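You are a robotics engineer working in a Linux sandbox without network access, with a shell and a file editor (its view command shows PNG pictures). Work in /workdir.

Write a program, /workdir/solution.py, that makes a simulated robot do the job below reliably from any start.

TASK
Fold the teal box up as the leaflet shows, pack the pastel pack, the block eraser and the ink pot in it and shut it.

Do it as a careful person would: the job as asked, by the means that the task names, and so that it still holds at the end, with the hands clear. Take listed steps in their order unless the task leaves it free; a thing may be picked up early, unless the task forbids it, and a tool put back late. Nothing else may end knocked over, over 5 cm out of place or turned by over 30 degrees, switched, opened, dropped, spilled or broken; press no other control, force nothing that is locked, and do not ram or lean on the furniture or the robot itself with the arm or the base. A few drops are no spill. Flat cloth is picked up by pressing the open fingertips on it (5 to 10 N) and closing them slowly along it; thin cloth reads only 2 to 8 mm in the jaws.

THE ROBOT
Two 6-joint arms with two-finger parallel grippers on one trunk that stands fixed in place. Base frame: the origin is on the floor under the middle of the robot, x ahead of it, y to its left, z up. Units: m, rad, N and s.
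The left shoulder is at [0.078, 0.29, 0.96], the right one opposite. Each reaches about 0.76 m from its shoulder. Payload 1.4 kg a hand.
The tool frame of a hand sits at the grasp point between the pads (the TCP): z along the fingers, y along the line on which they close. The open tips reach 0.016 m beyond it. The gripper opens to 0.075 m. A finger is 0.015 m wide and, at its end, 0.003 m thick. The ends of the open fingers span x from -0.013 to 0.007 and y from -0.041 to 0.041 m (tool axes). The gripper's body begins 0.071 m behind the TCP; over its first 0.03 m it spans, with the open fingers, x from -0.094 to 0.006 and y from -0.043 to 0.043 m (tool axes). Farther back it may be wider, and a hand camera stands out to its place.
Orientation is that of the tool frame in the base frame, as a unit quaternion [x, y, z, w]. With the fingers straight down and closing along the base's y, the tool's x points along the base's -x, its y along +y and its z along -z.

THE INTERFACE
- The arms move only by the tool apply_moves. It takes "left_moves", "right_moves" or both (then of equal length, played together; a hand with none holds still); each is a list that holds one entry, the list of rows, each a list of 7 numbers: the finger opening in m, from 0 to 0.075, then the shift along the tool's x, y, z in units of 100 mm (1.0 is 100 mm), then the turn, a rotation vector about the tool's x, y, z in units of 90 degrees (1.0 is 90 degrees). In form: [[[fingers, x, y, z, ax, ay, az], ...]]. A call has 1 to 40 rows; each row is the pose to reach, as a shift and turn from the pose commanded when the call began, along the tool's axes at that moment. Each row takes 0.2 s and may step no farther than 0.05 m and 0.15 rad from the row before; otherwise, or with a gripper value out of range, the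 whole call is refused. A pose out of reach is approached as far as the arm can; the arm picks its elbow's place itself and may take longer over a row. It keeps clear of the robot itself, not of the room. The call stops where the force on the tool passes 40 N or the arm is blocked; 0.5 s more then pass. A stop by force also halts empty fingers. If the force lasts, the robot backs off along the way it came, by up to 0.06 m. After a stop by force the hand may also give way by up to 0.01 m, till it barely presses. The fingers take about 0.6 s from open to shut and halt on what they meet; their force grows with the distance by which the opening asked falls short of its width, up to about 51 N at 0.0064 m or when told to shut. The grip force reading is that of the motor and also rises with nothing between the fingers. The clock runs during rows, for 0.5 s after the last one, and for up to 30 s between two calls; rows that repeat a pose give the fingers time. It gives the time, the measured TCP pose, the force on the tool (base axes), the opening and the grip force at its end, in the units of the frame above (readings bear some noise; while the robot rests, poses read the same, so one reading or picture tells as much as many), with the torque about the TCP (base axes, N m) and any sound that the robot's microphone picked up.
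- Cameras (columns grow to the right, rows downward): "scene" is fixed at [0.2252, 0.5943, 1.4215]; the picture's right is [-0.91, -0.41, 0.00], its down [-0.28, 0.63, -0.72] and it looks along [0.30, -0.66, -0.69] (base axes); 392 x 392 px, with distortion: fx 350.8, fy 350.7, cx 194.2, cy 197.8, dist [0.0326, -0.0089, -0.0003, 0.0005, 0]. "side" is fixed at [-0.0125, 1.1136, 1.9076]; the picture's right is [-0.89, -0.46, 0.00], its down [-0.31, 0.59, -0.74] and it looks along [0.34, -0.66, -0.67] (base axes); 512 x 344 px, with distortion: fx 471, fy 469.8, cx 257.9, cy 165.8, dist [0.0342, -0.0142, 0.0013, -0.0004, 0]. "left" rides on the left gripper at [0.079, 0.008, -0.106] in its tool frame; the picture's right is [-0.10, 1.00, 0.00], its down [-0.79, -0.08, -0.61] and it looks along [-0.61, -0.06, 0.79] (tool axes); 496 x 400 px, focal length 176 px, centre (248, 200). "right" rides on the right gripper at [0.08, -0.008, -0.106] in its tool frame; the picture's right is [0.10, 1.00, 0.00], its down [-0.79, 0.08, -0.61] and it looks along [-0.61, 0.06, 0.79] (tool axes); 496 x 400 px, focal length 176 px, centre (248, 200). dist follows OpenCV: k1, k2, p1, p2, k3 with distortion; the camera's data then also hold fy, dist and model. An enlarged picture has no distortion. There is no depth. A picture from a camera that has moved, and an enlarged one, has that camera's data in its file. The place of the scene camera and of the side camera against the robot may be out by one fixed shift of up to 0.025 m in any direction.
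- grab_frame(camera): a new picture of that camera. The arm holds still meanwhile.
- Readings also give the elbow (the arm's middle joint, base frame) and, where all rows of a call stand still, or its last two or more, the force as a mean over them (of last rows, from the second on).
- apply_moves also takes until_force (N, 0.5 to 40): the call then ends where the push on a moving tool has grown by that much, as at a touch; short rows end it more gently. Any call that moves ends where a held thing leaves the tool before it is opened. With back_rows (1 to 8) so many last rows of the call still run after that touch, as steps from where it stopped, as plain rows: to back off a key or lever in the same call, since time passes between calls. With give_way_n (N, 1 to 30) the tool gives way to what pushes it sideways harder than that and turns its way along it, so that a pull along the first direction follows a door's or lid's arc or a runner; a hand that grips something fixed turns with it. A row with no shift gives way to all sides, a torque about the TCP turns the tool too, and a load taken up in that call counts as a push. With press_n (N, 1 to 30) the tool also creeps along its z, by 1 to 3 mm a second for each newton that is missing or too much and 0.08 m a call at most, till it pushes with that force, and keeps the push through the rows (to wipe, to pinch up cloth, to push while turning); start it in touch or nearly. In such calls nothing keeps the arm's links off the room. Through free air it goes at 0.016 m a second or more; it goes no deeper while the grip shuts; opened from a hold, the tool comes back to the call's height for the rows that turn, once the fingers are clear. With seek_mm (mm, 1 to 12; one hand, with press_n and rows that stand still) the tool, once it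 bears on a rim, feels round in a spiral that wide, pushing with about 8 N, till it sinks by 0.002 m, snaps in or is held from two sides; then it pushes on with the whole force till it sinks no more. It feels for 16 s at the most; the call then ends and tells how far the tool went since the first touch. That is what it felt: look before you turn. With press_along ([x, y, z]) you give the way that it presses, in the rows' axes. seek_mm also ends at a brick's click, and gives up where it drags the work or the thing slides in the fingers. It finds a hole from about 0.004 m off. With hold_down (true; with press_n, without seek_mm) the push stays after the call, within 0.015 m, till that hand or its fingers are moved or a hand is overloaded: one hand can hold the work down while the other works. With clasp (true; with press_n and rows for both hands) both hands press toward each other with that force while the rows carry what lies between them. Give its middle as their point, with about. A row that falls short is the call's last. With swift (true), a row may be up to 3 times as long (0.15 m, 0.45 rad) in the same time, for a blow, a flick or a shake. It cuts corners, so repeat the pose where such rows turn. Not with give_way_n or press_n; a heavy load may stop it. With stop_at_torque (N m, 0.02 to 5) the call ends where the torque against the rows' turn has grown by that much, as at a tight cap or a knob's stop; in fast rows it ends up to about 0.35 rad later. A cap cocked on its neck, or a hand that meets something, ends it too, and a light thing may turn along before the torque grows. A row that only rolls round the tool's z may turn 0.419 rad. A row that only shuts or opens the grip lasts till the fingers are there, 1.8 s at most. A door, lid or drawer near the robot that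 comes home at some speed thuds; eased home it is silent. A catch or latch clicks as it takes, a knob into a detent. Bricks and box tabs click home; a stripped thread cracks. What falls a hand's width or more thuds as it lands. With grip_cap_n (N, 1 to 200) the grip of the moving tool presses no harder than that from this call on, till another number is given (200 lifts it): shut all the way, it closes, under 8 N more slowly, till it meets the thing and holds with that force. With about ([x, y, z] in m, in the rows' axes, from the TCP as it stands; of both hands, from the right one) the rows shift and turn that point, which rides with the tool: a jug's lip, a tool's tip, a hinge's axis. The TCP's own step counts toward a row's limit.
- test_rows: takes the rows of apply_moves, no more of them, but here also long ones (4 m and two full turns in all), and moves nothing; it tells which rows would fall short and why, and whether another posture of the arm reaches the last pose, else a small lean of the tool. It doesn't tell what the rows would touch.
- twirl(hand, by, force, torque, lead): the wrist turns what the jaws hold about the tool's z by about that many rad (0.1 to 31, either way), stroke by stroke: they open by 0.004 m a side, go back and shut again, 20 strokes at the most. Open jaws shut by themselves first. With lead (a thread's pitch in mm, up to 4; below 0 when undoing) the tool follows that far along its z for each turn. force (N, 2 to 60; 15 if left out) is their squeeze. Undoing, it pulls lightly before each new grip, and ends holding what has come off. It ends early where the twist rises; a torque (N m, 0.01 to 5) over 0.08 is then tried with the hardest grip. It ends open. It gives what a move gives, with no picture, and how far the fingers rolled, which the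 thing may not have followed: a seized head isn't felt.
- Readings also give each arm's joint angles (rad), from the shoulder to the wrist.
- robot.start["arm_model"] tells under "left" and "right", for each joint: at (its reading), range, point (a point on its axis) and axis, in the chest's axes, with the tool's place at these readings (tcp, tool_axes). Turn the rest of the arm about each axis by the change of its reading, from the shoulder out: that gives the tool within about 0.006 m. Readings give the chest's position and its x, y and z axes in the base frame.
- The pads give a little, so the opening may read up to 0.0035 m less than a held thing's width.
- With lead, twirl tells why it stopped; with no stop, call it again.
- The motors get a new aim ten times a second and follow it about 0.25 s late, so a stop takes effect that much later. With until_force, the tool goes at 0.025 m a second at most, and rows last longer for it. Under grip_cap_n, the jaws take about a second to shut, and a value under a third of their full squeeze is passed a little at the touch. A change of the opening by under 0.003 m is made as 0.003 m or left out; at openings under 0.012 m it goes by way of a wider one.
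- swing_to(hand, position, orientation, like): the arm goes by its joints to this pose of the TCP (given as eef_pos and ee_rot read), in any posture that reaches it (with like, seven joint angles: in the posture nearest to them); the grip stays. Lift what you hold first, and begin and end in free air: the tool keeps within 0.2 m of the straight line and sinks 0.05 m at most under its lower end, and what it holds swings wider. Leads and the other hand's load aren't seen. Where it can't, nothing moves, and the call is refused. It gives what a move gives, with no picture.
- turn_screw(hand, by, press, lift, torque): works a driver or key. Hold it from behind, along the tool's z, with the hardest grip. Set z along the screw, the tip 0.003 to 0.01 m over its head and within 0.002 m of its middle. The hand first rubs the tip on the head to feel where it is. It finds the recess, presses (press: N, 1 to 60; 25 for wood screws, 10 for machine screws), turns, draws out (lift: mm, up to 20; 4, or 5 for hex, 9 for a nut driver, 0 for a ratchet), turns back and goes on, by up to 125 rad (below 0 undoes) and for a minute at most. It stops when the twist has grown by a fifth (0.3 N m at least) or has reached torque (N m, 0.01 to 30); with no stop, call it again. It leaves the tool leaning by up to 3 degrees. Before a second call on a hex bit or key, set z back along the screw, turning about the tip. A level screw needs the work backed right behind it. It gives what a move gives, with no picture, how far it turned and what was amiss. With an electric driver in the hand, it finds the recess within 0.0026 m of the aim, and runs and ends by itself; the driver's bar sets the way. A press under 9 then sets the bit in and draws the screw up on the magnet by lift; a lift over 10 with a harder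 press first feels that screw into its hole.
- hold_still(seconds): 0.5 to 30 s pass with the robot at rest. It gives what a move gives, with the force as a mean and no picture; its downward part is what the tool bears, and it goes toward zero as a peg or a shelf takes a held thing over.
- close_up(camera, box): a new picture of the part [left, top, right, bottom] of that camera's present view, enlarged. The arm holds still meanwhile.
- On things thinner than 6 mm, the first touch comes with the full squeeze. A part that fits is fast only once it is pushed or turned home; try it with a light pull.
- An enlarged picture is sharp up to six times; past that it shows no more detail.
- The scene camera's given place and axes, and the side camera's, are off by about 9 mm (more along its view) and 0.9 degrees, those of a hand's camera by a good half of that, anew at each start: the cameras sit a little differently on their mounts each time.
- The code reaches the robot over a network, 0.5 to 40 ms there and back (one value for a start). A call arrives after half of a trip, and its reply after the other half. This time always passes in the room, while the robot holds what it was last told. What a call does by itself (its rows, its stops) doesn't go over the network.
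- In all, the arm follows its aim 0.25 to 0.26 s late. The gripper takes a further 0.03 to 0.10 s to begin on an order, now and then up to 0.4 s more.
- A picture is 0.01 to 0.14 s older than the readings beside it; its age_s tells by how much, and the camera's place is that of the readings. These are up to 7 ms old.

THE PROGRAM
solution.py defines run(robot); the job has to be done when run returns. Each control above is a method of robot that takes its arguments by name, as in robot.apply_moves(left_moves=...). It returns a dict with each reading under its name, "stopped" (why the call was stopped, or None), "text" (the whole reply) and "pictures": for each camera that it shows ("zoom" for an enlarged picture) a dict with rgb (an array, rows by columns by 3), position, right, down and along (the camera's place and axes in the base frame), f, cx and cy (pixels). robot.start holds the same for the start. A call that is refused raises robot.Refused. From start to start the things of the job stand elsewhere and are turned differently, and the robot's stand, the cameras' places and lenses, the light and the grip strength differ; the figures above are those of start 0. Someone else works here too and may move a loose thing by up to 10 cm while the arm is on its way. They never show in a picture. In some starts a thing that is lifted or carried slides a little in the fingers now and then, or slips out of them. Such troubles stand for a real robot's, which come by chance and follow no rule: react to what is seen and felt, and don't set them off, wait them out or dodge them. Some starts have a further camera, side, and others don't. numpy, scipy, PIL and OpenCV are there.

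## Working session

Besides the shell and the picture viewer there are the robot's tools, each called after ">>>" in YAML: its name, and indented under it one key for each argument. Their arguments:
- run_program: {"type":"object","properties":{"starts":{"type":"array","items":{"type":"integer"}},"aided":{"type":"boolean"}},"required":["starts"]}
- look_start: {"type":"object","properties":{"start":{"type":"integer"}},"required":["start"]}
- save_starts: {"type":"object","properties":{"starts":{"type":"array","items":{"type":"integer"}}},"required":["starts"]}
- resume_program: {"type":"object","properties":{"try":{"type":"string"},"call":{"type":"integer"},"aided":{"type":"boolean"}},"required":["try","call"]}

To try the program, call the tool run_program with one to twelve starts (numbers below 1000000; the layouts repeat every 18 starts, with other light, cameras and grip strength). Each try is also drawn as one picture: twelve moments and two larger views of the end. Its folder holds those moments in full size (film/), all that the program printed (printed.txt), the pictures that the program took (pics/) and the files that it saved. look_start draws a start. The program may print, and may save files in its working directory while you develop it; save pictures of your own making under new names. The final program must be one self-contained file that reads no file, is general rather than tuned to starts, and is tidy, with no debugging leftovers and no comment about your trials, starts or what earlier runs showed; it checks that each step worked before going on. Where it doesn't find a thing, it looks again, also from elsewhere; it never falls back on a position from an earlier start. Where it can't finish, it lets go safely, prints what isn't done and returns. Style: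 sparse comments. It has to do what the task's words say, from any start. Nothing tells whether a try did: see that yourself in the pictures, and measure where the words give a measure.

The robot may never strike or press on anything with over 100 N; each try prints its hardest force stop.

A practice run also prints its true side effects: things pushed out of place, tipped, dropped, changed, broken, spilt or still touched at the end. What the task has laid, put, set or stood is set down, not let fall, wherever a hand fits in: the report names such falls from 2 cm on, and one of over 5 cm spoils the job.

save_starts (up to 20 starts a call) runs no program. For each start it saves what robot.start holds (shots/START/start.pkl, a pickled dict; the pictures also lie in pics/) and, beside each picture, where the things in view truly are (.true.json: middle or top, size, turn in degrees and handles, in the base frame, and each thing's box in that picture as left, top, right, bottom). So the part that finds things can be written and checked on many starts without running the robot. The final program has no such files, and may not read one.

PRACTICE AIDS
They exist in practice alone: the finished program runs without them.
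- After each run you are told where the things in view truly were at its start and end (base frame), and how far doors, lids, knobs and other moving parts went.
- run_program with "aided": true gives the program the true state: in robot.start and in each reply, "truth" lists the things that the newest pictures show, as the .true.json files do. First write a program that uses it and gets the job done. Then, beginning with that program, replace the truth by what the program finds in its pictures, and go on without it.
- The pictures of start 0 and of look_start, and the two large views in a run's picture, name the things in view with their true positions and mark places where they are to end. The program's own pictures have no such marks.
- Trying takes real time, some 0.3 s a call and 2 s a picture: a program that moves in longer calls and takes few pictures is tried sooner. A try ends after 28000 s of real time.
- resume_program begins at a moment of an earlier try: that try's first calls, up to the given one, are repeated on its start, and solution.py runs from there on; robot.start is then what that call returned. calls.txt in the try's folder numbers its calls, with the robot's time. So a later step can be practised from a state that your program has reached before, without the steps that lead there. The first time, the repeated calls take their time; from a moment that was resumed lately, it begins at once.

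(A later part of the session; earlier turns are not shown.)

```bash
cd /workdir && cat src/a_math.py src/b_model.py
```

```text
"""Folds the teal mailer box, packs three things in it and shuts it.

Most places are given in the box's frame: origin under the middle of its floor,
U toward the lid, V to the left, UP upward. Lengths are in m, angles in degrees.
"""
import itertools
import re
from functools import partial

import cv2
import numpy as np
from scipy.ndimage import map_coordinates
from scipy.optimize import minimize
from scipy.spatial.transform import Rotation

U, V, UP = np.eye(3)
ZERO = np.zeros(3)
DOWN = np.diag([-1.0, 1.0, -1.0])


class Trouble(Exception):
    """A step can't go on as planned."""


def vec(*values):
    return np.array(values, float)


def norm(x):
    return np.linalg.norm(x, axis=-1)


def turn(axis, degrees):
    (x, y, z), t = axis, np.radians(degrees)
    k = np.array([[0, -z, y], [z, 0, -x], [-y, x, 0]])
    return np.eye(3) + np.sin(t) * k + (1 - np.cos(t)) * k @ k


def rotvec(R):
    return Rotation.from_matrix(R).as_rotvec()


def slerp(A, B, t):
    return A @ Rotation.from_rotvec(rotvec(A.T @ B) * t).as_matrix()


def frame(R, p):
    T = np.eye(4)
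    T[:3, :3], T[:3, 3] = R, p
    return T


def apply(T, points):
    return points @ T[:3, :3].T + T[:3, 3]


def lattice(*axes):
    return np.array(list(itertools.product(*axes)), float)


def bearing(x, y):
    return np.degrees(np.arctan2(y, x))


def wrap(degrees, period=360):
    return (degrees + period / 2) % period - period / 2


# ---------------------------------------------------------------- the blank

HALF = 0.0015
SIDES = {1: 'left ', -1: 'right '}
WOOD = vec(0.2, 0.31)
SLOT = np.array([(-60, 37.5), (-55.3, 37.5), (-55.3, 74.5), (-60, 74.5)]) / 1e3


def cut_pattern():
    """Each panel's parent, hinge (point and axis) and outline on the flat blank, in mm."""
    panels = {}
    for name, parent, u0, v0, u1, v1 in [
            ('floor', None, -64, 101.5, 64, 101.5), ('front', 'floor', -64, 102.5, -107.3, 102.5),
            ('top', 'front', -107.3, 98.5, -113.7, 98.5), ('inner', 'top', -113.7, 98, -153.8, 98),
            ('back', 'floor', 64, 101.5, 107.3, 101.5), ('lid', 'back', 107.3, 97, 225, 97),
            ('flap', 'lid', 225, 91, 257, 80.5)]:
        panels[name] = parent, (u0, 0), -np.sign(u0) * V, [(u0, v0), (u1, v1), (u1, -v1), (u0, -v0)]
    for s, n in SIDES.items():
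        for name, parent, (u, v), axis, outline in [
                ('side', 'floor', (0, 101.5), s * U, [(-60.5, 101.5), (-60.5, 145), (60.5, 145), (60.5, 101.5)]),
                ('front ear', n + 'side', (-60.5, 124), V,
                 [(-60.5, 105), (-115, 105), (-115, 133), (-95, 143), (-60.5, 143)]),
                ('back ear', n + 'side', (60.5, 124), -V,
                 [(60.5, 105), (60.5, 143), (90, 143), (108.5, 133), (108.5, 105)]),
                ('tab', 'inner', (-153.8, 56), V, [(-153.8, 39), (-156.8, 41), (-156.8, 72), (-153.8, 74)]),
                ('wing', 'lid', (170, 97), s * U,
                 [(110.7, 97), (114, 105.5), (121, 114.3), (133, 123.7), (149, 131.5), (201, 131.5), (215, 97)])]:
            panels[n + name] = parent, (u, s * v), axis, [(a, s * b) for a, b in outline]
    return panels


def inside(points, polygon):
    edge = np.roll(polygon, -1, 0) - polygon
    normal = np.c_[-edge[:, 1], edge[:, 0]]
    return (points @ normal.T >= (normal * polygon).sum(1)).all(-1)


def anticlockwise(polygon):
    (x, y), (nx, ny) = polygon.T, np.roll(polygon, -1, 0).T
    return polygon if (x * ny - y * nx).sum() > 0 else polygon[::-1]


class Blank:
    """The jointed model of the box and the edges of it that a camera sees."""

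    def __init__(self):
        panels = cut_pattern()
        self.names = list(panels)
        self.parent = {k: p[0] for k, p in panels.items()}
        self.pivot = {k: vec(*p[1], 0) / 1e3 for k, p in panels.items()}
        self.axis = {k: p[2] for k, p in panels.items()}
        self.polygon = {k: anticlockwise(np.array(p[3]) / 1e3) for k, p in panels.items()}
        slots = [('floor', anticlockwise(SLOT * [1, s])[::-1]) for s in SIDES]
        samples = []
        for name, polygon in list(self.polygon.items()) + slots:
            joined = [self.polygon[k] for k in self.names if self.parent[k] == name or self.parent[name] == k]
            for a, b in zip(polygon, np.roll(polygon, -1, 0)):
                count, along = max(1, int(norm(b - a) / 0.004)), (b - a) / norm(b - a)
                for p in a + np.outer((np.arange(count) + 0.5) / count, b - a):
                    crease = any(inside(p + 2e-4 * vec(along[1], -along[0]), other) for other in joined)
                    samples += [[*p, 0, *along, 0, self.names.index(name), face] for face in ([0] if crease else SIDES)]
        samples = np.array(samples)
        self.point, self.along = samples[:, :3], samples[:, 3:6]
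        self.owner, self.face = samples[:, 6].astype(int), samples[:, 7]

    def frames(self, angles):
        out = {'floor': frame(np.eye(3), HALF * UP)}
        for name in self.names[1:]:
            R, pivot = turn(self.axis[name], angles.get(name, 0)), self.pivot[name]
            out[name] = out[self.parent[name]] @ frame(R, pivot - R @ pivot)
        return out

    def stack(self, angles):
        return np.array(list(self.frames(angles).values()))

    def branch(self, names):
        """Which panels move with these hinges."""
        moved = set(names)
        for name in self.names:
            if self.parent[name] in moved:
                moved.add(name)
        return np.array([name in moved for name in self.names])

    def cloud(self, angles):
        T = self.stack(angles)[self.owner]
        return np.einsum('nij,nj->ni', T[:, :3, :3], self.point) + T[:, :3, 3]

    def surface(self, angles):
        grid = lattice(np.arange(-0.15, 0.26, 0.0202), np.arange(-0.14, 0.145, 0.02), [0])
        return np.vstack([apply(T, grid[inside(grid[:, :2], self.polygon[k])]) for k, T in self.frames(angles).items()])

    def depth(self, frames, rays, skip):
        depth = np.full(len(rays), np.inf)
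        for i, (T, polygon) in enumerate(zip(frames, self.polygon.values())):
            R, t = T[:3, :3], T[:3, 3]
            normal = R[:, 2] * -np.sign(R[:, 2] @ t)
            k = (t @ normal + HALF) / np.minimum(rays @ normal, -1e-9)
            hit = inside((rays * k[:, None] - t) @ R[:, :2], polygon) & (k > 0) & (skip != i)
            depth[hit] = np.minimum(depth[hit], k[hit])
        return depth

    def outline(self, T, angles, focal):
        """Where teal ends in a view: panel, place on it, place before the camera, outward direction."""
        frames = T @ self.stack(angles)
        R = frames[self.owner, :3, :3]
        P = np.einsum('nij,nj->ni', R, self.point) + frames[self.owner, :3, 3]
        along, normal = np.einsum('nij,nj->ni', R, self.along), R[:, :, 2]
        out, distance = np.cross(along, normal), norm(P)
        ray, pixel = P / distance[:, None], distance[:, None] / focal
        facing, cut = -(normal * ray).sum(1), self.face != 0
        own = np.where(cut, facing * self.face, abs(facing)) > 0.08
        bare = cut & (-(out * ray).sum(1) * 2 * HALF > 0.7 * pixel[:, 0])
        normal = normal * self.face[:, None]
        across = np.cross(along, ray)
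        across *= (np.sign((across * np.where(bare[:, None], -normal, out)).sum(1)) / (norm(across) + 1e-9))[:, None]
        shift = HALF * np.where(cut[:, None], normal, across)
        P = P + shift
        inner, outer = ((self.depth(frames, P + k * pixel * across, self.owner) - 1) * distance for k in (-1.5, 2))
        bare &= outer > 0.002
        keep = np.where(own, (inner > -0.001) & (bare | np.isinf(outer)), bare & (inner > 0.002) & np.isfinite(inner))
        keep &= P[:, 2] > 0.02
        for F in frames:
            if abs(F[:3, 2] @ F[:3, 3]) < 0.012:
                keep &= bare & np.isfinite(self.depth(frames, P - 4 * pixel * across, -1)) | (
                    abs((P - F[:3, 3]) @ F[:3, 2]) > 0.004)
        local = self.point[keep] + np.einsum('nji,nj->ni', R[keep], shift[keep])
        return self.owner[keep], local, P[keep], across[keep]


class View:
    """A picture with its lens."""

    def __init__(self, picture):
        self.rgb, self.focal = picture['rgb'], picture['f']
        self.centre = vec(picture['cx'], picture['cy']) - 0.5
        self.scale = vec(self.focal, picture.get('fy', self.focal))
        self.bend = picture.get('dist', [0, 0])
        axes = np.array([picture['right'], picture['down'], picture['along']]).T
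        self.pose = frame(Rotation.from_matrix(axes).as_matrix(), picture['position'])
        self.smooth = cv2.GaussianBlur(self.rgb.astype('f4'), (0, 0), 0.6)
        self.grey = self.smooth.mean(2)
        self.tint = self.smooth[..., 1:].mean(2) - self.smooth[..., 0]
        self.teal = self.tint / (self.grey + 20)
        card = self.teal > 0.3
        level, hue = np.median([self.grey[card], self.teal[card]], 1) if card.sum() > 50 else (100, 0.5)
        self.teal += 0.5 * (0.5 - hue)
        dull = (abs(self.teal) < 0.17) | (self.grey < 0.36 * level) & (self.teal < 0.3)
        chroma = -np.diff(np.log(self.smooth + 12))
        table = (abs(chroma - WOOD) < 0.13).all(2) & (self.grey > 60)
        usual, light = (np.median(chroma[table], 0), np.median(self.grey[table])) if table.sum() > 500 else (WOOD, 140)
        a, b = (chroma - usual).transpose(2, 0, 1)
        wood = (abs(a) < 0.07) & (abs(b) < 0.13) & (self.grey > 45)
        self.colour = dict(wood=wood, dark=(dull | (self.grey < 0.62 * light)) & (self.teal < 0.3),
                           yellow=(a < 0.13) & (a > -0.3) & (b > 0.27), pink=(a > 0.05) & (b < -0.33),
                           red=(a > 0.55) & (abs(b + 0.15) < 0.2) & (self.smooth[..., 0] > 60))
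        hiding = (dull | self.colour['yellow'] | self.colour['pink']).astype('u1')
        self.blocked = cv2.dilate(cv2.morphologyEx(hiding, cv2.MORPH_OPEN, np.ones((5, 5))), np.ones((5, 5))) > 0

    def pixel(self, P):
        x = P[..., :2] / np.maximum(P[..., 2:], 1e-3)
        r2 = np.minimum((x * x).sum(-1, keepdims=True), 1)
        return x * (1 + self.bend[0] * r2 + self.bend[1] * r2 * r2) * self.scale + self.centre

    def edges(self, P, across, reach):
        """Seeks the nearest end of teal across each point, within reach pixels."""
        at = self.pixel(P)
        way = self.pixel(P + 1e-4 * across) - at
        way /= norm(way)[:, None] + 1e-12
        size = np.array(self.teal.shape[::-1])
        col, row = np.clip(np.round(at).astype(int), 0, size - 1).T
        usable = (at > 3).all(1) & (at < size - 4).all(1) & ~self.blocked[row, col]
        steps = np.arange(-reach - 2, reach + 2.1, 0.5)
        lines = (at[:, None] + steps[None, :, None] * way[:, None]).transpose(2, 0, 1)[::-1]
        teal, tint = (map_coordinates(a, lines, order=1, mode='nearest') for a in (self.teal, self.tint))
        drop = tint[:, 3:-5] - tint[:, 5:-3]
        good = (teal[:, :-8] > 0.25) & (teal[:, 1:-7] - teal[:, 7:-1] > 0.25)
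        good &= map_coordinates(self.blocked, lines[:, :, 4:-4], order=0, mode='nearest') == 0
        good[:, 1:-1] &= (drop[:, 1:-1] >= drop[:, :-2]) & (drop[:, 1:-1] > drop[:, 2:])
        good[:, [0, -1]] = False
        i, j = np.arange(len(at)), np.argmin(np.where(good, abs(steps[4:-4]), 1e3), 1).clip(1, drop.shape[1] - 2)
        a, b, c = drop[i, j - 1], drop[i, j], drop[i, j + 1]
        off = steps[4:-4][j] + 0.25 * np.clip((c - a) / np.maximum(2 * b - a - c, 1e-6), -1, 1)
        return at, way, off, usable, usable & good[i, j]

    def fingertip(self, guess, reach=22, zoom=4):
        grey = cv2.GaussianBlur(self.rgb.astype('f4').max(2), (0, 0), 0.5)
        patch = cv2.getRectSubPix(grey, (2 * reach, 2 * reach), tuple(map(float, guess)))
        patch = cv2.resize(patch, None, fx=zoom, fy=zoom, interpolation=cv2.INTER_CUBIC)
        band = reach * zoom // 2
        dark, light = np.percentile(patch[-band:], 12), np.median(patch[:band])
        count, label = cv2.connectedComponents((patch < dark + min(0.5 * (light - dark), 45)).astype('u1'))
        rooted = np.bincount(label[-1], minlength=count)
        rooted[0] = 0
        rows, cols = np.nonzero(label == rooted.argmax())
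        if light < 1.35 * dark + 10 or rooted.max() == 0 or rows.min() < 2:
            return None
        end = rows < rows.min() + 0.16 * band
        return guess + vec(cols[end].mean() + 0.5, rows.min()) / zoom - reach


class Thing:
    """A block to be packed, known by its size and by the colour of itself or of its cap."""

    def __init__(self, name, size, colour, slot, cap=None):
        self.name, self.size, self.colour, self.slot = name, vec(*size), colour, vec(*slot, 2 * HALF)
        self.body = self.mark = self.size * lattice((-0.5, 0.5), (-0.5, 0.5), (0, 1))
        if cap:
            radius, low = cap
            self.mark = np.array([turn(UP, a) @ vec(radius, 0, z) for a in range(0, 360, 30) for z in (low, size[2])])
            self.body = np.minimum(self.body, vec(1, 1, low))
        self.pose, self.packed = None, False

    def seek(self, view, T, level):
        """How well, and in what pose, the thing explains a blot of its colour. T leads from the base to the camera."""
        mask = cv2.morphologyEx(view.colour[self.colour].astype('u1'), cv2.MORPH_CLOSE, np.ones((5, 5)))
        back, best = np.linalg.inv(T), (0, None)
        for contour in cv2.findContours(mask, cv2.RETR_EXTERNAL, cv2.CHAIN_APPROX_NONE)[0]:
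            hull = cv2.convexHull(contour)
            ray = back[:3, :3] @ np.r_[(contour.mean((0, 1)) - view.centre) / view.scale, 1]
            start = back[:3, 3] + ray * (level + self.mark[:, 2].mean() - back[2, 3]) / min(ray[2], -0.05)
            if cv2.contourArea(hull) > 8 and ray[2] < -0.1 and 0.1 < start[0] < 0.85 and abs(start[1]) < 0.5:
                best = max(best, self.explain(view, T, hull, vec(*start[:2], level)), key=lambda fit: fit[0])
        return best

    def explain(self, view, T, hull, start):
        def pose(x):
            return frame(turn(UP, 4 * x[2]), start + vec(x[0], x[1], 0) / 1e3)

        def outline(points, x):
            return cv2.convexHull(view.pixel(apply(T @ pose(x), points)).astype('f4'))[:, 0]

        def cover(polygon, grown=0):
            edge = np.roll(polygon, -1, 0) - polygon
            normal = np.c_[-edge[:, 1], edge[:, 0]] / (norm(edge)[:, None] + 1e-9)
            return np.clip((grid @ normal.T - (normal * polygon).sum(1)).min(1) + 0.5 + grown, 0, 1)

        def cost(x):
            return -sum(cover(outline(points, x)) @ votes for points, votes in parts)

        if not 0.25 < cv2.contourArea(hull) / cv2.contourArea(outline(self.mark, ZERO)) < 2:
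            return 0, None
        shown = view.pixel(apply(T, start + 0.75 * self.size[1] * lattice((-1, 1), (-1, 1), (0, 0.6))))
        low, high = np.clip([shown.min(0), shown.max(0)], 0, view.grey.shape[::-1]).astype(int)
        grid = lattice(*map(range, low, high)).astype(int)
        own, dark = cover(hull[:, 0], 0.8), view.colour['dark'][grid[:, 1], grid[:, 0]]
        parts = [(self.mark, np.maximum(2 * own - 1, 0.7 * dark - 1))]
        if self.body is not self.mark:
            parts.append((self.body, np.maximum(own, dark) - 0.5))
        guess = min((vec(0, 0, a / 4) for a in range(0, 180, 10)), key=cost)
        x = minimize(cost, guess, method='Nelder-Mead',
                     options=dict(initial_simplex=guess + 3 * np.eye(4, 3), xatol=0.1, fatol=0.1)).x
        mark, body = cover(outline(self.mark, x)), cover(outline(self.body, x))
        return mark @ own / (np.maximum(mark, own).sum() + 1) * (body @ np.maximum(own, dark)) / (body.sum() + 1), pose(x)
```

```bash
cd /workdir && cat src/c_arm.py src/d_cell.py
```

```text
# ---------------------------------------------------------------- the arms

JOINTS = [0, 1, 3, 4, 5, 6]
STIFFNESS = vec(80, 80, 80, 10, 10, 10)
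FRICTION = vec(3.5, 20, 11, 14, 12, 10) / 1e3
JOLT = vec(8, 12, 18, 25, 25, 20) / 1e3
TIP = 0.016
HULL = np.r_[lattice((-94, 6), (-50, 50), (-71, -110)), lattice((-80, -8), (-36, 36), (-160, -220)),
             lattice((60, 100), (-22, 22), (-90, -130))] / 1e3
BALLS = np.array([(x, y, -90, 30) for x in (-70, -20) for y in (-28, 28)] + [
    (-45, 0, -185, 42), (-45, 0, -50, 25), (-15, 0, -45, 22), (-10, 0, -10, 16), (35, 0, -120, 18), (80, 0, -108, 26)]) / 1e3
EASE = dict(push=ZERO, twist=ZERO, bias=np.zeros(6))


def backed(pose, depth=0.035):
    p, R = pose
    return p - depth * R[:, 2], R


def raised(pose, height):
    return pose[0] + height * UP, pose[1]


def trail(poses, **options):
    return [dict(p=p, R=R, **options) for p, R in poses]


def spare(points, pose, gap):
    """How far a hand, with its fingertips at this pose, keeps from some points."""
    x, y, z = ((points - pose[0]) @ pose[1]).T
    fingers = z, x - 0.007, (1.3 * z - x - 0.005) / 1.64, -x - 0.097, abs(y) - gap / 2 - 0.003 + 0.28 * z.clip(-0.09)
    body, camera = (z + 0.087, abs(x + 0.044) - 0.053, abs(y) - 0.07), (z + 0.1, abs(x - 0.05) - 0.05, abs(y) - 0.025)
    return min(np.max(part, 0).min() for part in (fingers, body, camera))


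class Chain:
    """One arm's kinematics."""

    def __init__(self, model, chest):
        self.rest, self.limits, self.point, self.axis = (
            np.array(model[key])[JOINTS] for key in ('at', 'range', 'point', 'axis'))
        self.point += chest
        self.axis /= norm(self.axis)[:, None]
        self.tcp = np.array(model['tcp']) + chest
        self.tool = Rotation.from_matrix(np.array(model['tool_axes']).T).as_matrix()

    def joints(self, q):
        """The TCP's place and axes, and each joint's."""
        R, t, points, axes = np.eye(3), ZERO, [], []
        for point, axis, angle in zip(self.point, self.axis, np.degrees(q - self.rest)):
            points.append(R @ point + t)
            axes.append(R @ axis)
            R = R @ turn(axis, angle)
            t = points[-1] - R @ point
        return R @ self.tcp + t, R @ self.tool, np.array(points), np.array(axes)

    def forward(self, q):
        """The TCP's place, axes and Jacobian."""
        p, R, points, axes = self.joints(q)
        return p, R, np.c_[np.cross(axes, p - points), axes].T

    def balls(self, q):
        """Centres and radii of balls that cover the forearm and the hand."""
        p, R, points, axes = self.joints(q)
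        motor = points[4] + 0.045 * axes[4] * np.sign(axes[4] @ (points[4] - points[3]))
        arm = np.r_[np.linspace(points[2], points[3], 6), points[4:], [motor]]
        return np.r_[arm, p + BALLS[:, :3] @ R.T], np.r_[np.full(len(arm), 0.042), BALLS[:, 3]]

    def inverse(self, p, R, q, margin):
        weight = vec(1, 1, 1, 0.2, 0.2, 0.2)
        for _ in range(25):
            at, axes, J = self.forward(q)
            miss = np.r_[p - at, rotvec(R @ axes.T)] * weight
            if norm(miss) < 2e-5:
                break
            J = J * weight[:, None]
            step = J.T @ np.linalg.solve(J @ J.T + 1e-4 * np.eye(6), miss)
            q, before = np.clip(q + step * min(1, 0.6 / abs(step).max()), *(self.limits + [margin, -margin]).T), q
            if abs(q - before).max() < 1e-5:
                break
        return q if norm(miss) < 1e-3 else None


class Hand:
    """One arm. Its soft joints are led by the load and the friction they have to overcome."""

    def __init__(self, cell, name, start):
        self.cell, self.name, self.side = cell, name, 1 if name == 'left' else -1
        self.chain = Chain(start['arm_model'][name], np.array(start['chest position']))
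        self.read(start)
        self.finger, self.gap, self.grip, self.adrift = 0, self.opening, None, True
        self.resume()
        self.mount = np.linalg.inv(self.sent) @ View(start['pictures'][name]).pose
        self.looked_from = np.zeros(9)

    def read(self, reply):
        R = Rotation.from_quat(reply[self.name + '_ee_rot']).as_matrix()
        self.tool = frame(R, reply[self.name + '_eef_pos'])
        self.q = np.array(reply[self.name + '_joint angles'])[JOINTS]
        exact = self.chain.inverse(self.tool[:3, 3], R, self.q, -0.1)
        self.q = self.q if exact is None else exact
        self.opening = reply[self.name + '_opening']

    def resume(self):
        """Starts afresh from where the hand is."""
        self.sent, self.told, self.aim = self.tool, self.q, self.q
        self.way, self.bias, self.push, self.twist = np.zeros(6), np.zeros(6), ZERO, ZERO

    def point(self, gap):
        """The working point: between the fingertips, or the inner face of one."""
        return vec(0, self.finger * gap / 2, TIP)

    def place(self, q, gap):
        p, R, J = self.chain.forward(q + self.cell.offset(self))
        T = np.linalg.inv(self.cell.box())
        lever = R @ self.point(gap)
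        J = np.r_[T[:3, :3] @ (J[:3] + np.cross(J[3:].T, lever).T), T[:3, :3] @ J[3:]]
        return apply(T, p + lever), T[:3, :3] @ R, J

    @property
    def at(self):
        return self.place(self.q, self.opening)[0]

    @property
    def goal(self):
        return self.place(self.aim, self.gap)[:2]

    def solve(self, p, R, gap=0, near=None, margin=0.04):
        box, offset = self.cell.box(), self.cell.offset(self)
        p, R = apply(box, p - R @ self.point(gap)), box[:3, :3] @ R
        if near is None:
            near = self.chain.rest.copy()
            near[5] = 0
            here, axes, J = self.chain.forward(near)
            shoulder = self.chain.point[0]
            swing = bearing(*(p - shoulder)[:2]) - bearing(*(here - shoulder)[:2])
            near[0] += np.radians(swing) * J[5, 0]
            near[5] = np.radians(wrap(bearing(*R[:2, 1]) - bearing(*axes[:2, 1]) - swing)) * J[5, 5]
        q = self.chain.inverse(p, R, near + offset, margin)
        return None if q is None else q - offset

    def lead(self, q, gap, bias, push, twist):
        load = self.place(q, gap)[2].T @ np.r_[push, twist] / STIFFNESS
        return np.clip(q + self.way * FRICTION + bias + load, *(self.chain.limits + [0.02, -0.02]).T)

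    def rows_for(self, stop):
        p, R = self.goal
        to, axes = self.place(stop['q'], self.gap)[:2] if 'q' in stop else (stop.get('p', p), stop.get('R', R))
        return int(np.ceil(max(stop.get('rows', 1), norm(to - p) / stop.get('pace', 0.04),
                               norm(rotvec(R.T @ axes)) / 0.135, abs(stop.get('gap', self.gap) - self.gap) / 0.026,
                               norm(stop.get('push', self.push) - self.push) / 4)))

    def expand(self, stop, count):
        """Joint commands that lead to a stop: p and R or q, gap, grip, push and twist."""
        (p, R), first, commands = self.goal, self.aim, []
        self.grip = stop.get('grip', self.grip)
        for t in np.arange(1, count + 1) / count:
            gap, *load = (old + t * (stop.get(key, old) - old) for key, old in (
                ('gap', self.gap), ('bias', self.bias), ('push', self.push), ('twist', self.twist)))
            if 'q' in stop:
                q = first + t * (stop['q'] - first)
            else:
                q = self.solve(p + t * (stop.get('p', p) - p), slerp(R, stop.get('R', R), t), gap, self.aim)
            if q is None:
                raise Trouble(f'the {self.name} hand does not reach')
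            self.way, self.aim = np.clip(self.way + (q - self.aim) / 0.003, -1, 1), q
            commands.append(np.r_[self.lead(q, gap, *load), gap if self.grip is None else self.grip])
        self.gap, (self.bias, self.push, self.twist) = gap, load
        return commands

    def strides(self, commands):
        """How many rows each command needs."""
        poses = [self.chain.forward(c[:6]) for c in [self.told] + commands]
        return [int(max(norm(b[0] - a[0]) / 0.048, norm(rotvec(a[1].T @ b[1])) / 0.144)) + 1
                for a, b in zip(poses, poses[1:])]

    def rows(self, commands):
        back, rows = np.linalg.inv(self.sent), []
        for command in commands:
            p, R, _ = self.chain.forward(command[:6])
            self.sent, self.told = frame(R, p), command[:6]
            T = back @ self.sent
            rows.append([float(np.clip(command[6], 0, 0.075)), *(T[:3, 3] * 10).tolist(),
                         *(rotvec(T[:3, :3]) * 2 / np.pi).tolist()])
        return [rows]

    def go(self, *stops, **options):
        return self.cell.play({self: stops}, **options)

    def reaches(self, poses, gap=0, margin=0.1):
        """Whether the hand can come down to the first pose and go on through the others."""
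        q = None
        for i, (p, R) in enumerate(poses):
            q = self.solve(p, R, gap, q, margin)
            if q is None or not self.clear(q) or self.apart(q) < 0.008 or i == 0 and self.above(p, R, gap, q, margin)[1] is None:
                return False
        return True

    def hull(self, q):
        p, R, _ = self.chain.forward(q + self.cell.offset(self))
        return p + HULL @ R.T

    def clear(self, q):
        """Whether the hand's body keeps off the table and the robot's trunk."""
        p, R, _ = self.chain.forward(q)
        x, _, z = (p + HULL @ R.T).T
        return (self.hull(q)[:, 2] > self.cell.state[2] + 0.015).all() and ((x > 0.18) | (z > 0.875)).all()

    def apart(self, q):
        """The room left between this arm, at these joint angles, and the other."""
        other = self.cell.hands[-self.side]
        (a, r), (b, s) = (hand.chain.balls(at + self.cell.offset(hand)) for hand, at in ((self, q), (other, other.aim)))
        return (norm(a[:, None] - b) - r[:, None] - s).min()

    def above(self, p, R, gap, near, margin=0.04):
        """The lowest way out of a pose that clears the box."""
        rise = max(0, self.cell.height() + 0.03 - p[2])
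        home = apply(np.linalg.inv(self.cell.box()), self.chain.point[0]) - p
        for share in 0, 0.3, 0.6, 1:
            up = p + rise * (UP + share * home * [1, 1, 0] / norm(home[:2]))
            q = self.solve(up, R, gap, near, margin)
            if q is not None:
                break
        return up, q

    def leave(self):
        """Stops that take the load off and lift the hand clear."""
        stops = [EASE] if norm(self.push) + norm(self.twist) + norm(self.bias) else []
        (p, R), q = self.goal, self.aim
        up = self.above(p, R, self.gap, q, 0.06)[0]
        for to in np.linspace(p, up, int(norm(up - p) / 0.035) + 2)[1:] if norm(up - p) > 0.003 else []:
            q = self.solve(to, R, self.gap, q)
            if q is None:
                break
            stops.append(dict(q=q))
        return stops

    def route(self, p, R, gap, finger=0):
        self.finger = finger
        q = self.solve(p, R, gap)
        q = None if q is None else self.above(p, R, gap, q)[1]
        if q is None:
            raise Trouble(f'the {self.name} hand does not reach')
        return self.leave() + [dict(q=q, gap=gap, grip=None), dict(p=p, R=R, pace=0.03)]

    def overhead(self, x, y):
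        """The joint angles for a place high over the table, in the base frame."""
        back = np.linalg.inv(self.cell.box())
        return self.solve(apply(back, vec(x, y, 0.98)), back[:3, :3] @ DOWN)

    def parked(self):
        return self.overhead(0.28, self.side * 0.4)

    def park(self):
        if norm(self.aim - self.parked()) > 0.3:
            self.go(*self.leave(), dict(q=self.parked(), grip=None))

    def settle(self, within=0.003):
        """Works the hand onto its goal in free air."""
        for _ in range(3):
            p, _, J = self.place(self.aim, self.opening)
            miss = self.aim - self.q
            log('  settle', self.name[0], '%.1f' % (norm(self.at - p) * 1e3), mm(miss), ints(self.way)) if D.verbose else 0  #D
            if norm(self.at - p) < within and abs(miss).max() < 0.04:
                return
            off = abs(miss) * np.maximum(norm(J[:3].T), 0.05) > within / 3
            self.bias = self.bias + 0.6 * miss * (off & (miss * self.way > 0))
            self.way = np.where(off, np.sign(miss), self.way)
            self.go(dict(q=self.aim))

    def catch_up(self, free=None, gain=0.8):
        """Leans harder on the joints that trail; along the direction free, the goal gives way instead."""
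        if free is not None:
            p, R = self.goal
            q = self.solve(p + free * ((self.at - p) @ free), R, self.gap, self.aim)
            self.aim = self.aim if q is None else q
        return np.clip(self.bias + gain * (self.aim - self.q), -2.5 * JOLT, 2.5 * JOLT)

    def feel(self):
        """The push that the working point exerts, from how far the joints are held back."""
        J = self.place(self.q, self.opening)[2]
        strain = (self.told - self.q - self.way * FRICTION) / JOLT
        return np.linalg.lstsq((J[:3] / STIFFNESS / JOLT).T, strain, rcond=None)[0]


# ---------------------------------------------------------------- the work cell

LASTING = np.radians(vec(1.5, 2.5, 2.5, 3, 3, 3))
LOCAL = np.radians(vec(0.3, 0.5, 0.6, 1, 0.8, 0.8))
MAP_CORNER, MAP_STEP, MAP_SIZE = vec(0.1, -0.45), 0.005, (160, 210)


class Cell:
    """Both arms and the box, with a running estimate of the box's place and of the arms' reading errors."""

    def __init__(self, robot):
        self.robot, self.blank = robot, Blank()
        self.angles, self.leeway, self.unsure, self.deepest = {}, {}, {}, {}
        self.clicks = self.setbacks = 0
        # State: box x, y, z, yaw; then each arm's lasting and local joint errors.
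        self.state = np.r_[0.4, 0.1, 0.74, 0, np.zeros(24)]
        self.doubt = np.diag(np.r_[0.05, 0.05, 0.005, 0.1, LASTING, LOCAL, LASTING, LOCAL] ** 2)
        self.hands = {s: Hand(self, name.strip(), robot.start) for s, name in SIDES.items()}
        self.things = [Thing('pastel pack', (0.045, 0.075, 0.017), 'yellow', (0.008, -0.04)),
                       Thing('block eraser', (0.028, 0.05, 0.016), 'pink', (0.025, 0.03)),
                       Thing('ink pot', (0.034, 0.034, 0.031), 'red', (-0.015, 0.056), cap=(0.012, 0.022))]

    def call(self, control, **arguments):
        reply = getattr(self.robot, control)(**arguments)
        for hand in self.hands.values():
            if hand.name + '_eef_pos' in reply:
                hand.read(reply)
        self.clicks += ''.join(re.findall('heard:.*', reply['text'])).count('click')
        note(self, control, reply)  #D
        return reply

    def box(self, state=None):
        state = self.state if state is None else state
        return frame(turn(UP, np.degrees(state[3])), state[:3])

    def errors(self, hand):
        first = 4 if hand.side > 0 else 16
        return np.arange(first, first + 6), np.arange(first + 6, first + 12)

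    def offset(self, hand):
        return self.state[np.array(self.errors(hand))].sum(0)

    def unsettle(self, distance, degrees):
        """The box may have moved by about this much."""
        self.doubt[[0, 1, 3], [0, 1, 3]] += vec(distance, distance, np.radians(degrees)) ** 2

    def anchor(self, hand, q):
        """Swings a hand to these joint angles, which also makes the commanded pose known."""
        p, R, _ = hand.chain.forward(q)
        self.call('swing_to', hand=hand.name, position=p.tolist(),
                  orientation=Rotation.from_matrix(R).as_quat().tolist(), like=np.insert(q, 2, 0).tolist())
        hand.resume()
        hand.sent, hand.told, hand.adrift = frame(R, p), q, False

    def height(self):
        return max(self.blank.cloud(self.angles)[:, 2].max(), 0.06)

    def play(self, ways, **options):
        """Leads the hands through their stops, together."""
        before = {hand: dict(vars(hand)) for hand in ways}
        commands = {hand: [] for hand in ways}
        try:
            for stops in itertools.zip_longest(*ways.values(), fillvalue={}):
                count = max(hand.rows_for(stop) for hand, stop in zip(ways, stops))
                for hand, stop in zip(ways, stops):
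                    commands[hand] += hand.expand(stop, count)
        except Trouble:
            for hand in ways:
                vars(hand).update(before[hand])
            raise
        while any(commands.values()):
            splits = np.max([hand.strides(commands[hand]) for hand in ways], 0)
            for hand, c in commands.items():
                commands[hand] = [np.r_[(a + (b - a) * (i + 1) / n)[:6], b[6]]
                                  for a, b, n in zip([np.r_[hand.told, 0]] + c, c, splits) for i in range(n)]
            moves = {hand.name + '_moves': hand.rows(commands[hand][:40]) for hand in ways}
            reply, done = self.call('apply_moves', **moves, **options), 40
            slip = re.search(r'stopped in row (\d+).*held thing left', reply['text'])
            if slip:
                done = int(slip[1]) - 1
                for hand in ways:
                    hand.sent, hand.told = hand.tool, hand.q
            elif reply['stopped'] or 'out of reach' in reply['text']:
                for hand in self.hands.values():
                    hand.resume()
                    hand.adrift = True
                raise Trouble('a move was cut short')
            commands = {hand: c[done:] for hand, c in commands.items()}
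        return reply

    def picture(self, camera):
        return View(self.call('grab_frame', camera=camera)['pictures'][camera])

    def camera(self, hand, x=None):
        """From the box's frame to the hand camera's; x holds a box place and joint errors."""
        x = np.r_[self.state[:4], self.offset(hand)] if x is None else x
        p, R, _ = hand.chain.forward(hand.q + x[4:10])
        return np.linalg.inv(frame(R, p) @ hand.mount) @ self.box(x)

    def calibrate(self, hand, view):
        """Shifts the camera's mount so that the open fingertips lie where they show."""
        tips = np.array([[0.006, s * 0.0396, TIP] for s in SIDES])

        def shown(shift):
            return view.pixel(apply(np.linalg.inv(hand.mount), tips - shift)).ravel()

        seen, shift = [view.fingertip(guess) for guess in shown(ZERO).reshape(2, 2)], ZERO
        if any(tip is None for tip in seen):
            return False
        for _ in range(3):
            J = np.array([shown(shift + d) - shown(shift) for d in np.eye(3) * 1e-4]).T / 1e-4
            shift = shift + np.linalg.lstsq(J, np.ravel(seen) - shown(shift), rcond=None)[0]
        if norm(shift) > 0.02:
            return False
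        hand.mount = frame(np.eye(3), shift) @ hand.mount
        return True

    def match(self, hand, view, x, doubt, angles, free, reaches, hidden=()):
        """Fits box place, joint errors (x) and the free hinges (name: doubt) to the edges in a view."""
        start = np.r_[self.state[:4], self.offset(hand), [angles.get(k, 0) for k in free]]
        x, skip = np.r_[x, start[10:]], self.blank.branch(hidden)
        prior = np.diag(np.r_[np.zeros(10), [d ** -2.0 for d in free.values()]])
        prior[:10, :10] = np.linalg.inv(doubt)
        probes = np.diag(np.r_[np.full(10, 1e-5), np.full(len(free), 1e-2)])

        def model(x):
            return self.camera(hand, x), {**angles, **dict(zip(free, x[10:]))}

        def misses(x):
            T, folds = model(x)
            P = np.einsum('nij,nj->ni', (T @ self.blank.stack(folds))[owner, :3], local)
            return ((view.pixel(P) - goal) * way).sum(1)

        for reach in reaches:
            owner, local, P, across = self.blank.outline(*model(x), view.focal)
            at, way, off, usable, found = view.edges(P, across, reach)
            usable, found = usable & ~skip[owner], found & ~skip[owner]
            owner, local, way = owner[found], np.c_[local[found], np.ones(found.sum())], way[found]
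            goal, blur = at[found] + off[found, None] * way, max(0.7, reach / 4)
            for _ in range(3):
                miss = misses(x)
                J = np.array([(misses(x + d) - miss) / d.sum() for d in probes]).T
                weight = 0.3 / (blur * (1 + (miss / blur) ** 2)) ** 2
                information = J.T @ (J * weight[:, None]) + prior
                x = x - np.linalg.solve(information, J.T @ (weight * miss) + prior @ (x - start))
        hits = int((abs(misses(x)) < 1.5).sum())
        return dict(x=x[:10], angles=model(x)[1], doubt=np.linalg.inv(information), free=list(free), hits=hits,
                    share=hits / max(usable.sum(), 1))

    def agreement(self, hand, view, x, angles):
        _, _, P, across = self.blank.outline(self.camera(hand, x), angles, view.focal)
        _, _, off, usable, found = view.edges(P, across, 3)
        return (found * np.exp(-(off / 2) ** 2) - 0.35 * usable).sum()

    def fit(self, hand, view, wide=False):
        """The best reading of a view, with the unsure hinges anywhere between their bounds."""
        lasting, local = self.errors(hand)
        posture = np.r_[hand.q * [1, 1, 1, 1, 1, 0.5], hand.push / 15]
        kept = np.exp(-0.02 - norm(posture - hand.looked_from) / 0.8)
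        self.state[local] *= kept
        self.doubt[local] *= kept
        self.doubt[:, local] *= kept
        self.doubt[local, local] += (1 - kept ** 2) * LOCAL ** 2
        hand.looked_from = posture
        pick = np.eye(28)[np.r_[0:4, lasting]] + np.r_[np.zeros((4, 28)), np.eye(28)[local]]
        doubt, ranges = pick @ self.doubt @ pick.T, self.unsure
        angles = {**self.angles, **{k: np.clip(self.angles.get(k, 0), *r) for k, r in ranges.items()}}
        folded = {k: d for k, d in self.leeway.items() if k not in ranges}
        best = self.match(hand, view, pick @ self.state, doubt, angles, folded, (12, 8, 5, 3), ranges)
        step, yaws = (0.025, (0, 0.12, -0.12, 0.25, -0.25)) if wide else (0.01, (0,))
        for yaw, way in itertools.product(yaws, (ZERO, U, -U, V, -V)):
            if best['share'] > 0.85 and best['hits'] > 100:
                break
            x = pick @ self.state + np.r_[step * way, yaw, np.zeros(6)]
            other = self.match(hand, view, x, doubt, angles, folded, (24, 14, 8, 5, 3), ranges)
            best = max(best, other, key=lambda f: f['hits'])
        for name, (low, high) in list(ranges.items()) * min(len(ranges), 2):
            best['angles'][name] = max(np.linspace(low, high, int((high - low) / 3) + 2), key=lambda a: (
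                self.agreement(hand, view, best['x'], {**best['angles'], name: a})))
        if ranges:
            best = self.match(hand, view, best['x'], doubt, best['angles'],
                              {**folded, **dict.fromkeys(ranges, 8)}, (5, 3, 3))
        return dict(best, pick=pick, before=doubt)

    def accept(self, fit):
        pick, before = fit['pick'], fit['before']
        gain = self.doubt @ pick.T @ np.linalg.inv(before)
        self.state = self.state + gain @ (fit['x'] - pick @ self.state)
        self.doubt = self.doubt - gain @ (before - fit['doubt'][:10, :10]) @ gain.T
        self.doubt = (self.doubt + self.doubt.T) / 2
        self.angles, self.unsure = fit['angles'], {}
        self.leeway.update(zip(fit['free'], np.hypot(np.diag(fit['doubt'])[10:] ** 0.5, 1.5).clip(2, 8)))

    def expect(self, name, angle, low, high):
        """A hinge is about to move; the next look reads it anew."""
        self.angles[name], self.unsure[name] = angle, (low, high)

    def look(self, hand):
        view = self.picture(hand.name)
        seen(self, hand, view)  #D
        fit = self.fit(hand, view)
        if fit['share'] < 0.7:
            doubt = self.doubt.copy()
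            self.unsettle(0.03, 10)
            moved = self.fit(hand, view, wide=True)
            fit, self.doubt = (moved, self.doubt) if moved['hits'] > 1.15 * fit['hits'] else (fit, doubt)
        report(self, hand, view, fit)  #D
        if fit['hits'] < 40 or fit['share'] < 0.52:
            raise Trouble('the box is not seen where it should be')
        self.accept(fit)
        return view

    def search(self, hand, view):
        """Seeks the box all over the table."""
        T = self.camera(hand) @ np.linalg.inv(self.box())
        votes = np.pad(np.where(view.teal > 0.3, 1, -1) * ~view.blocked, 1)
        places = lattice(np.arange(0.2, 0.65, 0.015), np.arange(-0.2, 0.4, 0.015), [self.state[2]])
        points, guesses = self.blank.surface(self.angles), []
        for yaw in range(-180, 180, 6):
            at = view.pixel(apply(T, places)[:, None] + points @ (T[:3, :3] @ turn(UP, yaw)).T)
            col, row = np.clip(at + 1.5, 0, np.array(votes.shape[::-1]) - 1).astype(int).T
            score = votes[row, col].sum(0)
            guesses.append((score.max(), *places[score.argmax(), :2], yaw))
        best, fits, before = max(guesses), [], self.state[:4].copy()
        self.unsettle(0.05, 8)
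        for _, x, y, yaw in best, max(g for g in guesses if abs(wrap(g[3] - best[3])) > 120):
            self.state[[0, 1, 3]] = x, y, np.radians(yaw)
            fits.append((self.fit(hand, view), self.state[:4].copy()))
        fit, place = max(fits, key=lambda f: f[0]['hits'])
        good = fit['hits'] > 90 and fit['share'] > 0.65
        self.state[:4] = place if good else before
        if good:
            self.accept(fit)
        report(self, hand, view, fit)  #D
        return good

    def spot(self, hand, view, thing):
        """Whether a view shows the thing; its pose is noted then, in the box's frame once it lies within."""
        match, pose = thing.seek(view, self.camera(hand) @ np.linalg.inv(self.box()), self.state[2])
        spotted(self, hand, view, thing, match, pose)  #D
        if match < 0.48:
            return False
        held = np.linalg.inv(self.box()) @ pose
        thing.packed = (abs(apply(held, thing.body) - 0.007 * U) < (0.057, 0.096, 1)).all()
        thing.pose = held if thing.packed else pose
        return True

    def lies(self, thing):
        """Its pose in the box's frame."""
        return thing.pose if thing.packed else np.linalg.inv(self.box()) @ thing.pose

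    def chart(self, views):
        """Maps the table's front edge and each place's distance from the big things round the flat blank."""
        places = lattice(*map(range, MAP_SIZE), [0]) * MAP_STEP + np.r_[MAP_CORNER, self.state[2]]
        places, wood = apply(np.linalg.inv(self.box()), places).reshape(*MAP_SIZE, 3), 0
        for hand, view in views.items():
            at = view.pixel(apply(self.camera(hand), places)).astype('f4')
            wood = wood | cv2.remap(view.colour['wood'].astype('u1'), at, None, cv2.INTER_NEAREST)
        wood = cv2.morphologyEx(wood, cv2.MORPH_OPEN, np.ones((3, 3)))
        card = np.any([inside(places[..., :2], polygon) for polygon in self.blank.polygon.values()], 0)
        free = wood | cv2.dilate(card.astype('u1'), np.ones((5, 5)))
        lane = abs(np.arange(MAP_SIZE[1]) * MAP_STEP + MAP_CORNER[1] - 0.11) < 0.25
        starts = wood.argmax(0)[lane & wood.any(0) & (wood.argmax(0) == free.argmax(0))]
        row = int(np.mean(np.percentile(starts, (15, 70)))) if len(starts) else 30
        free[:row + 5] = 1
        taken = cv2.morphologyEx(1 - free, cv2.MORPH_OPEN, np.ones((13, 13)))
        self.edge, self.distance = MAP_CORNER[0] + row * MAP_STEP, cv2.distanceTransform(1 - taken, cv2.DIST_L2, 5) * MAP_STEP

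    def room(self, points, tall=0):
        """How far each of these base places is from other things; from the big ones by tall less."""
        room = map_coordinates(self.distance, ((points[..., :2] - MAP_CORNER) / MAP_STEP).T, order=1).T - tall
        for thing in self.things:
            if thing.pose is not None and not thing.packed:
                beyond = abs(apply(np.linalg.inv(thing.pose), points)) - thing.size / 2
                room = np.minimum(room, beyond[..., :2].max(-1))
        return room
```

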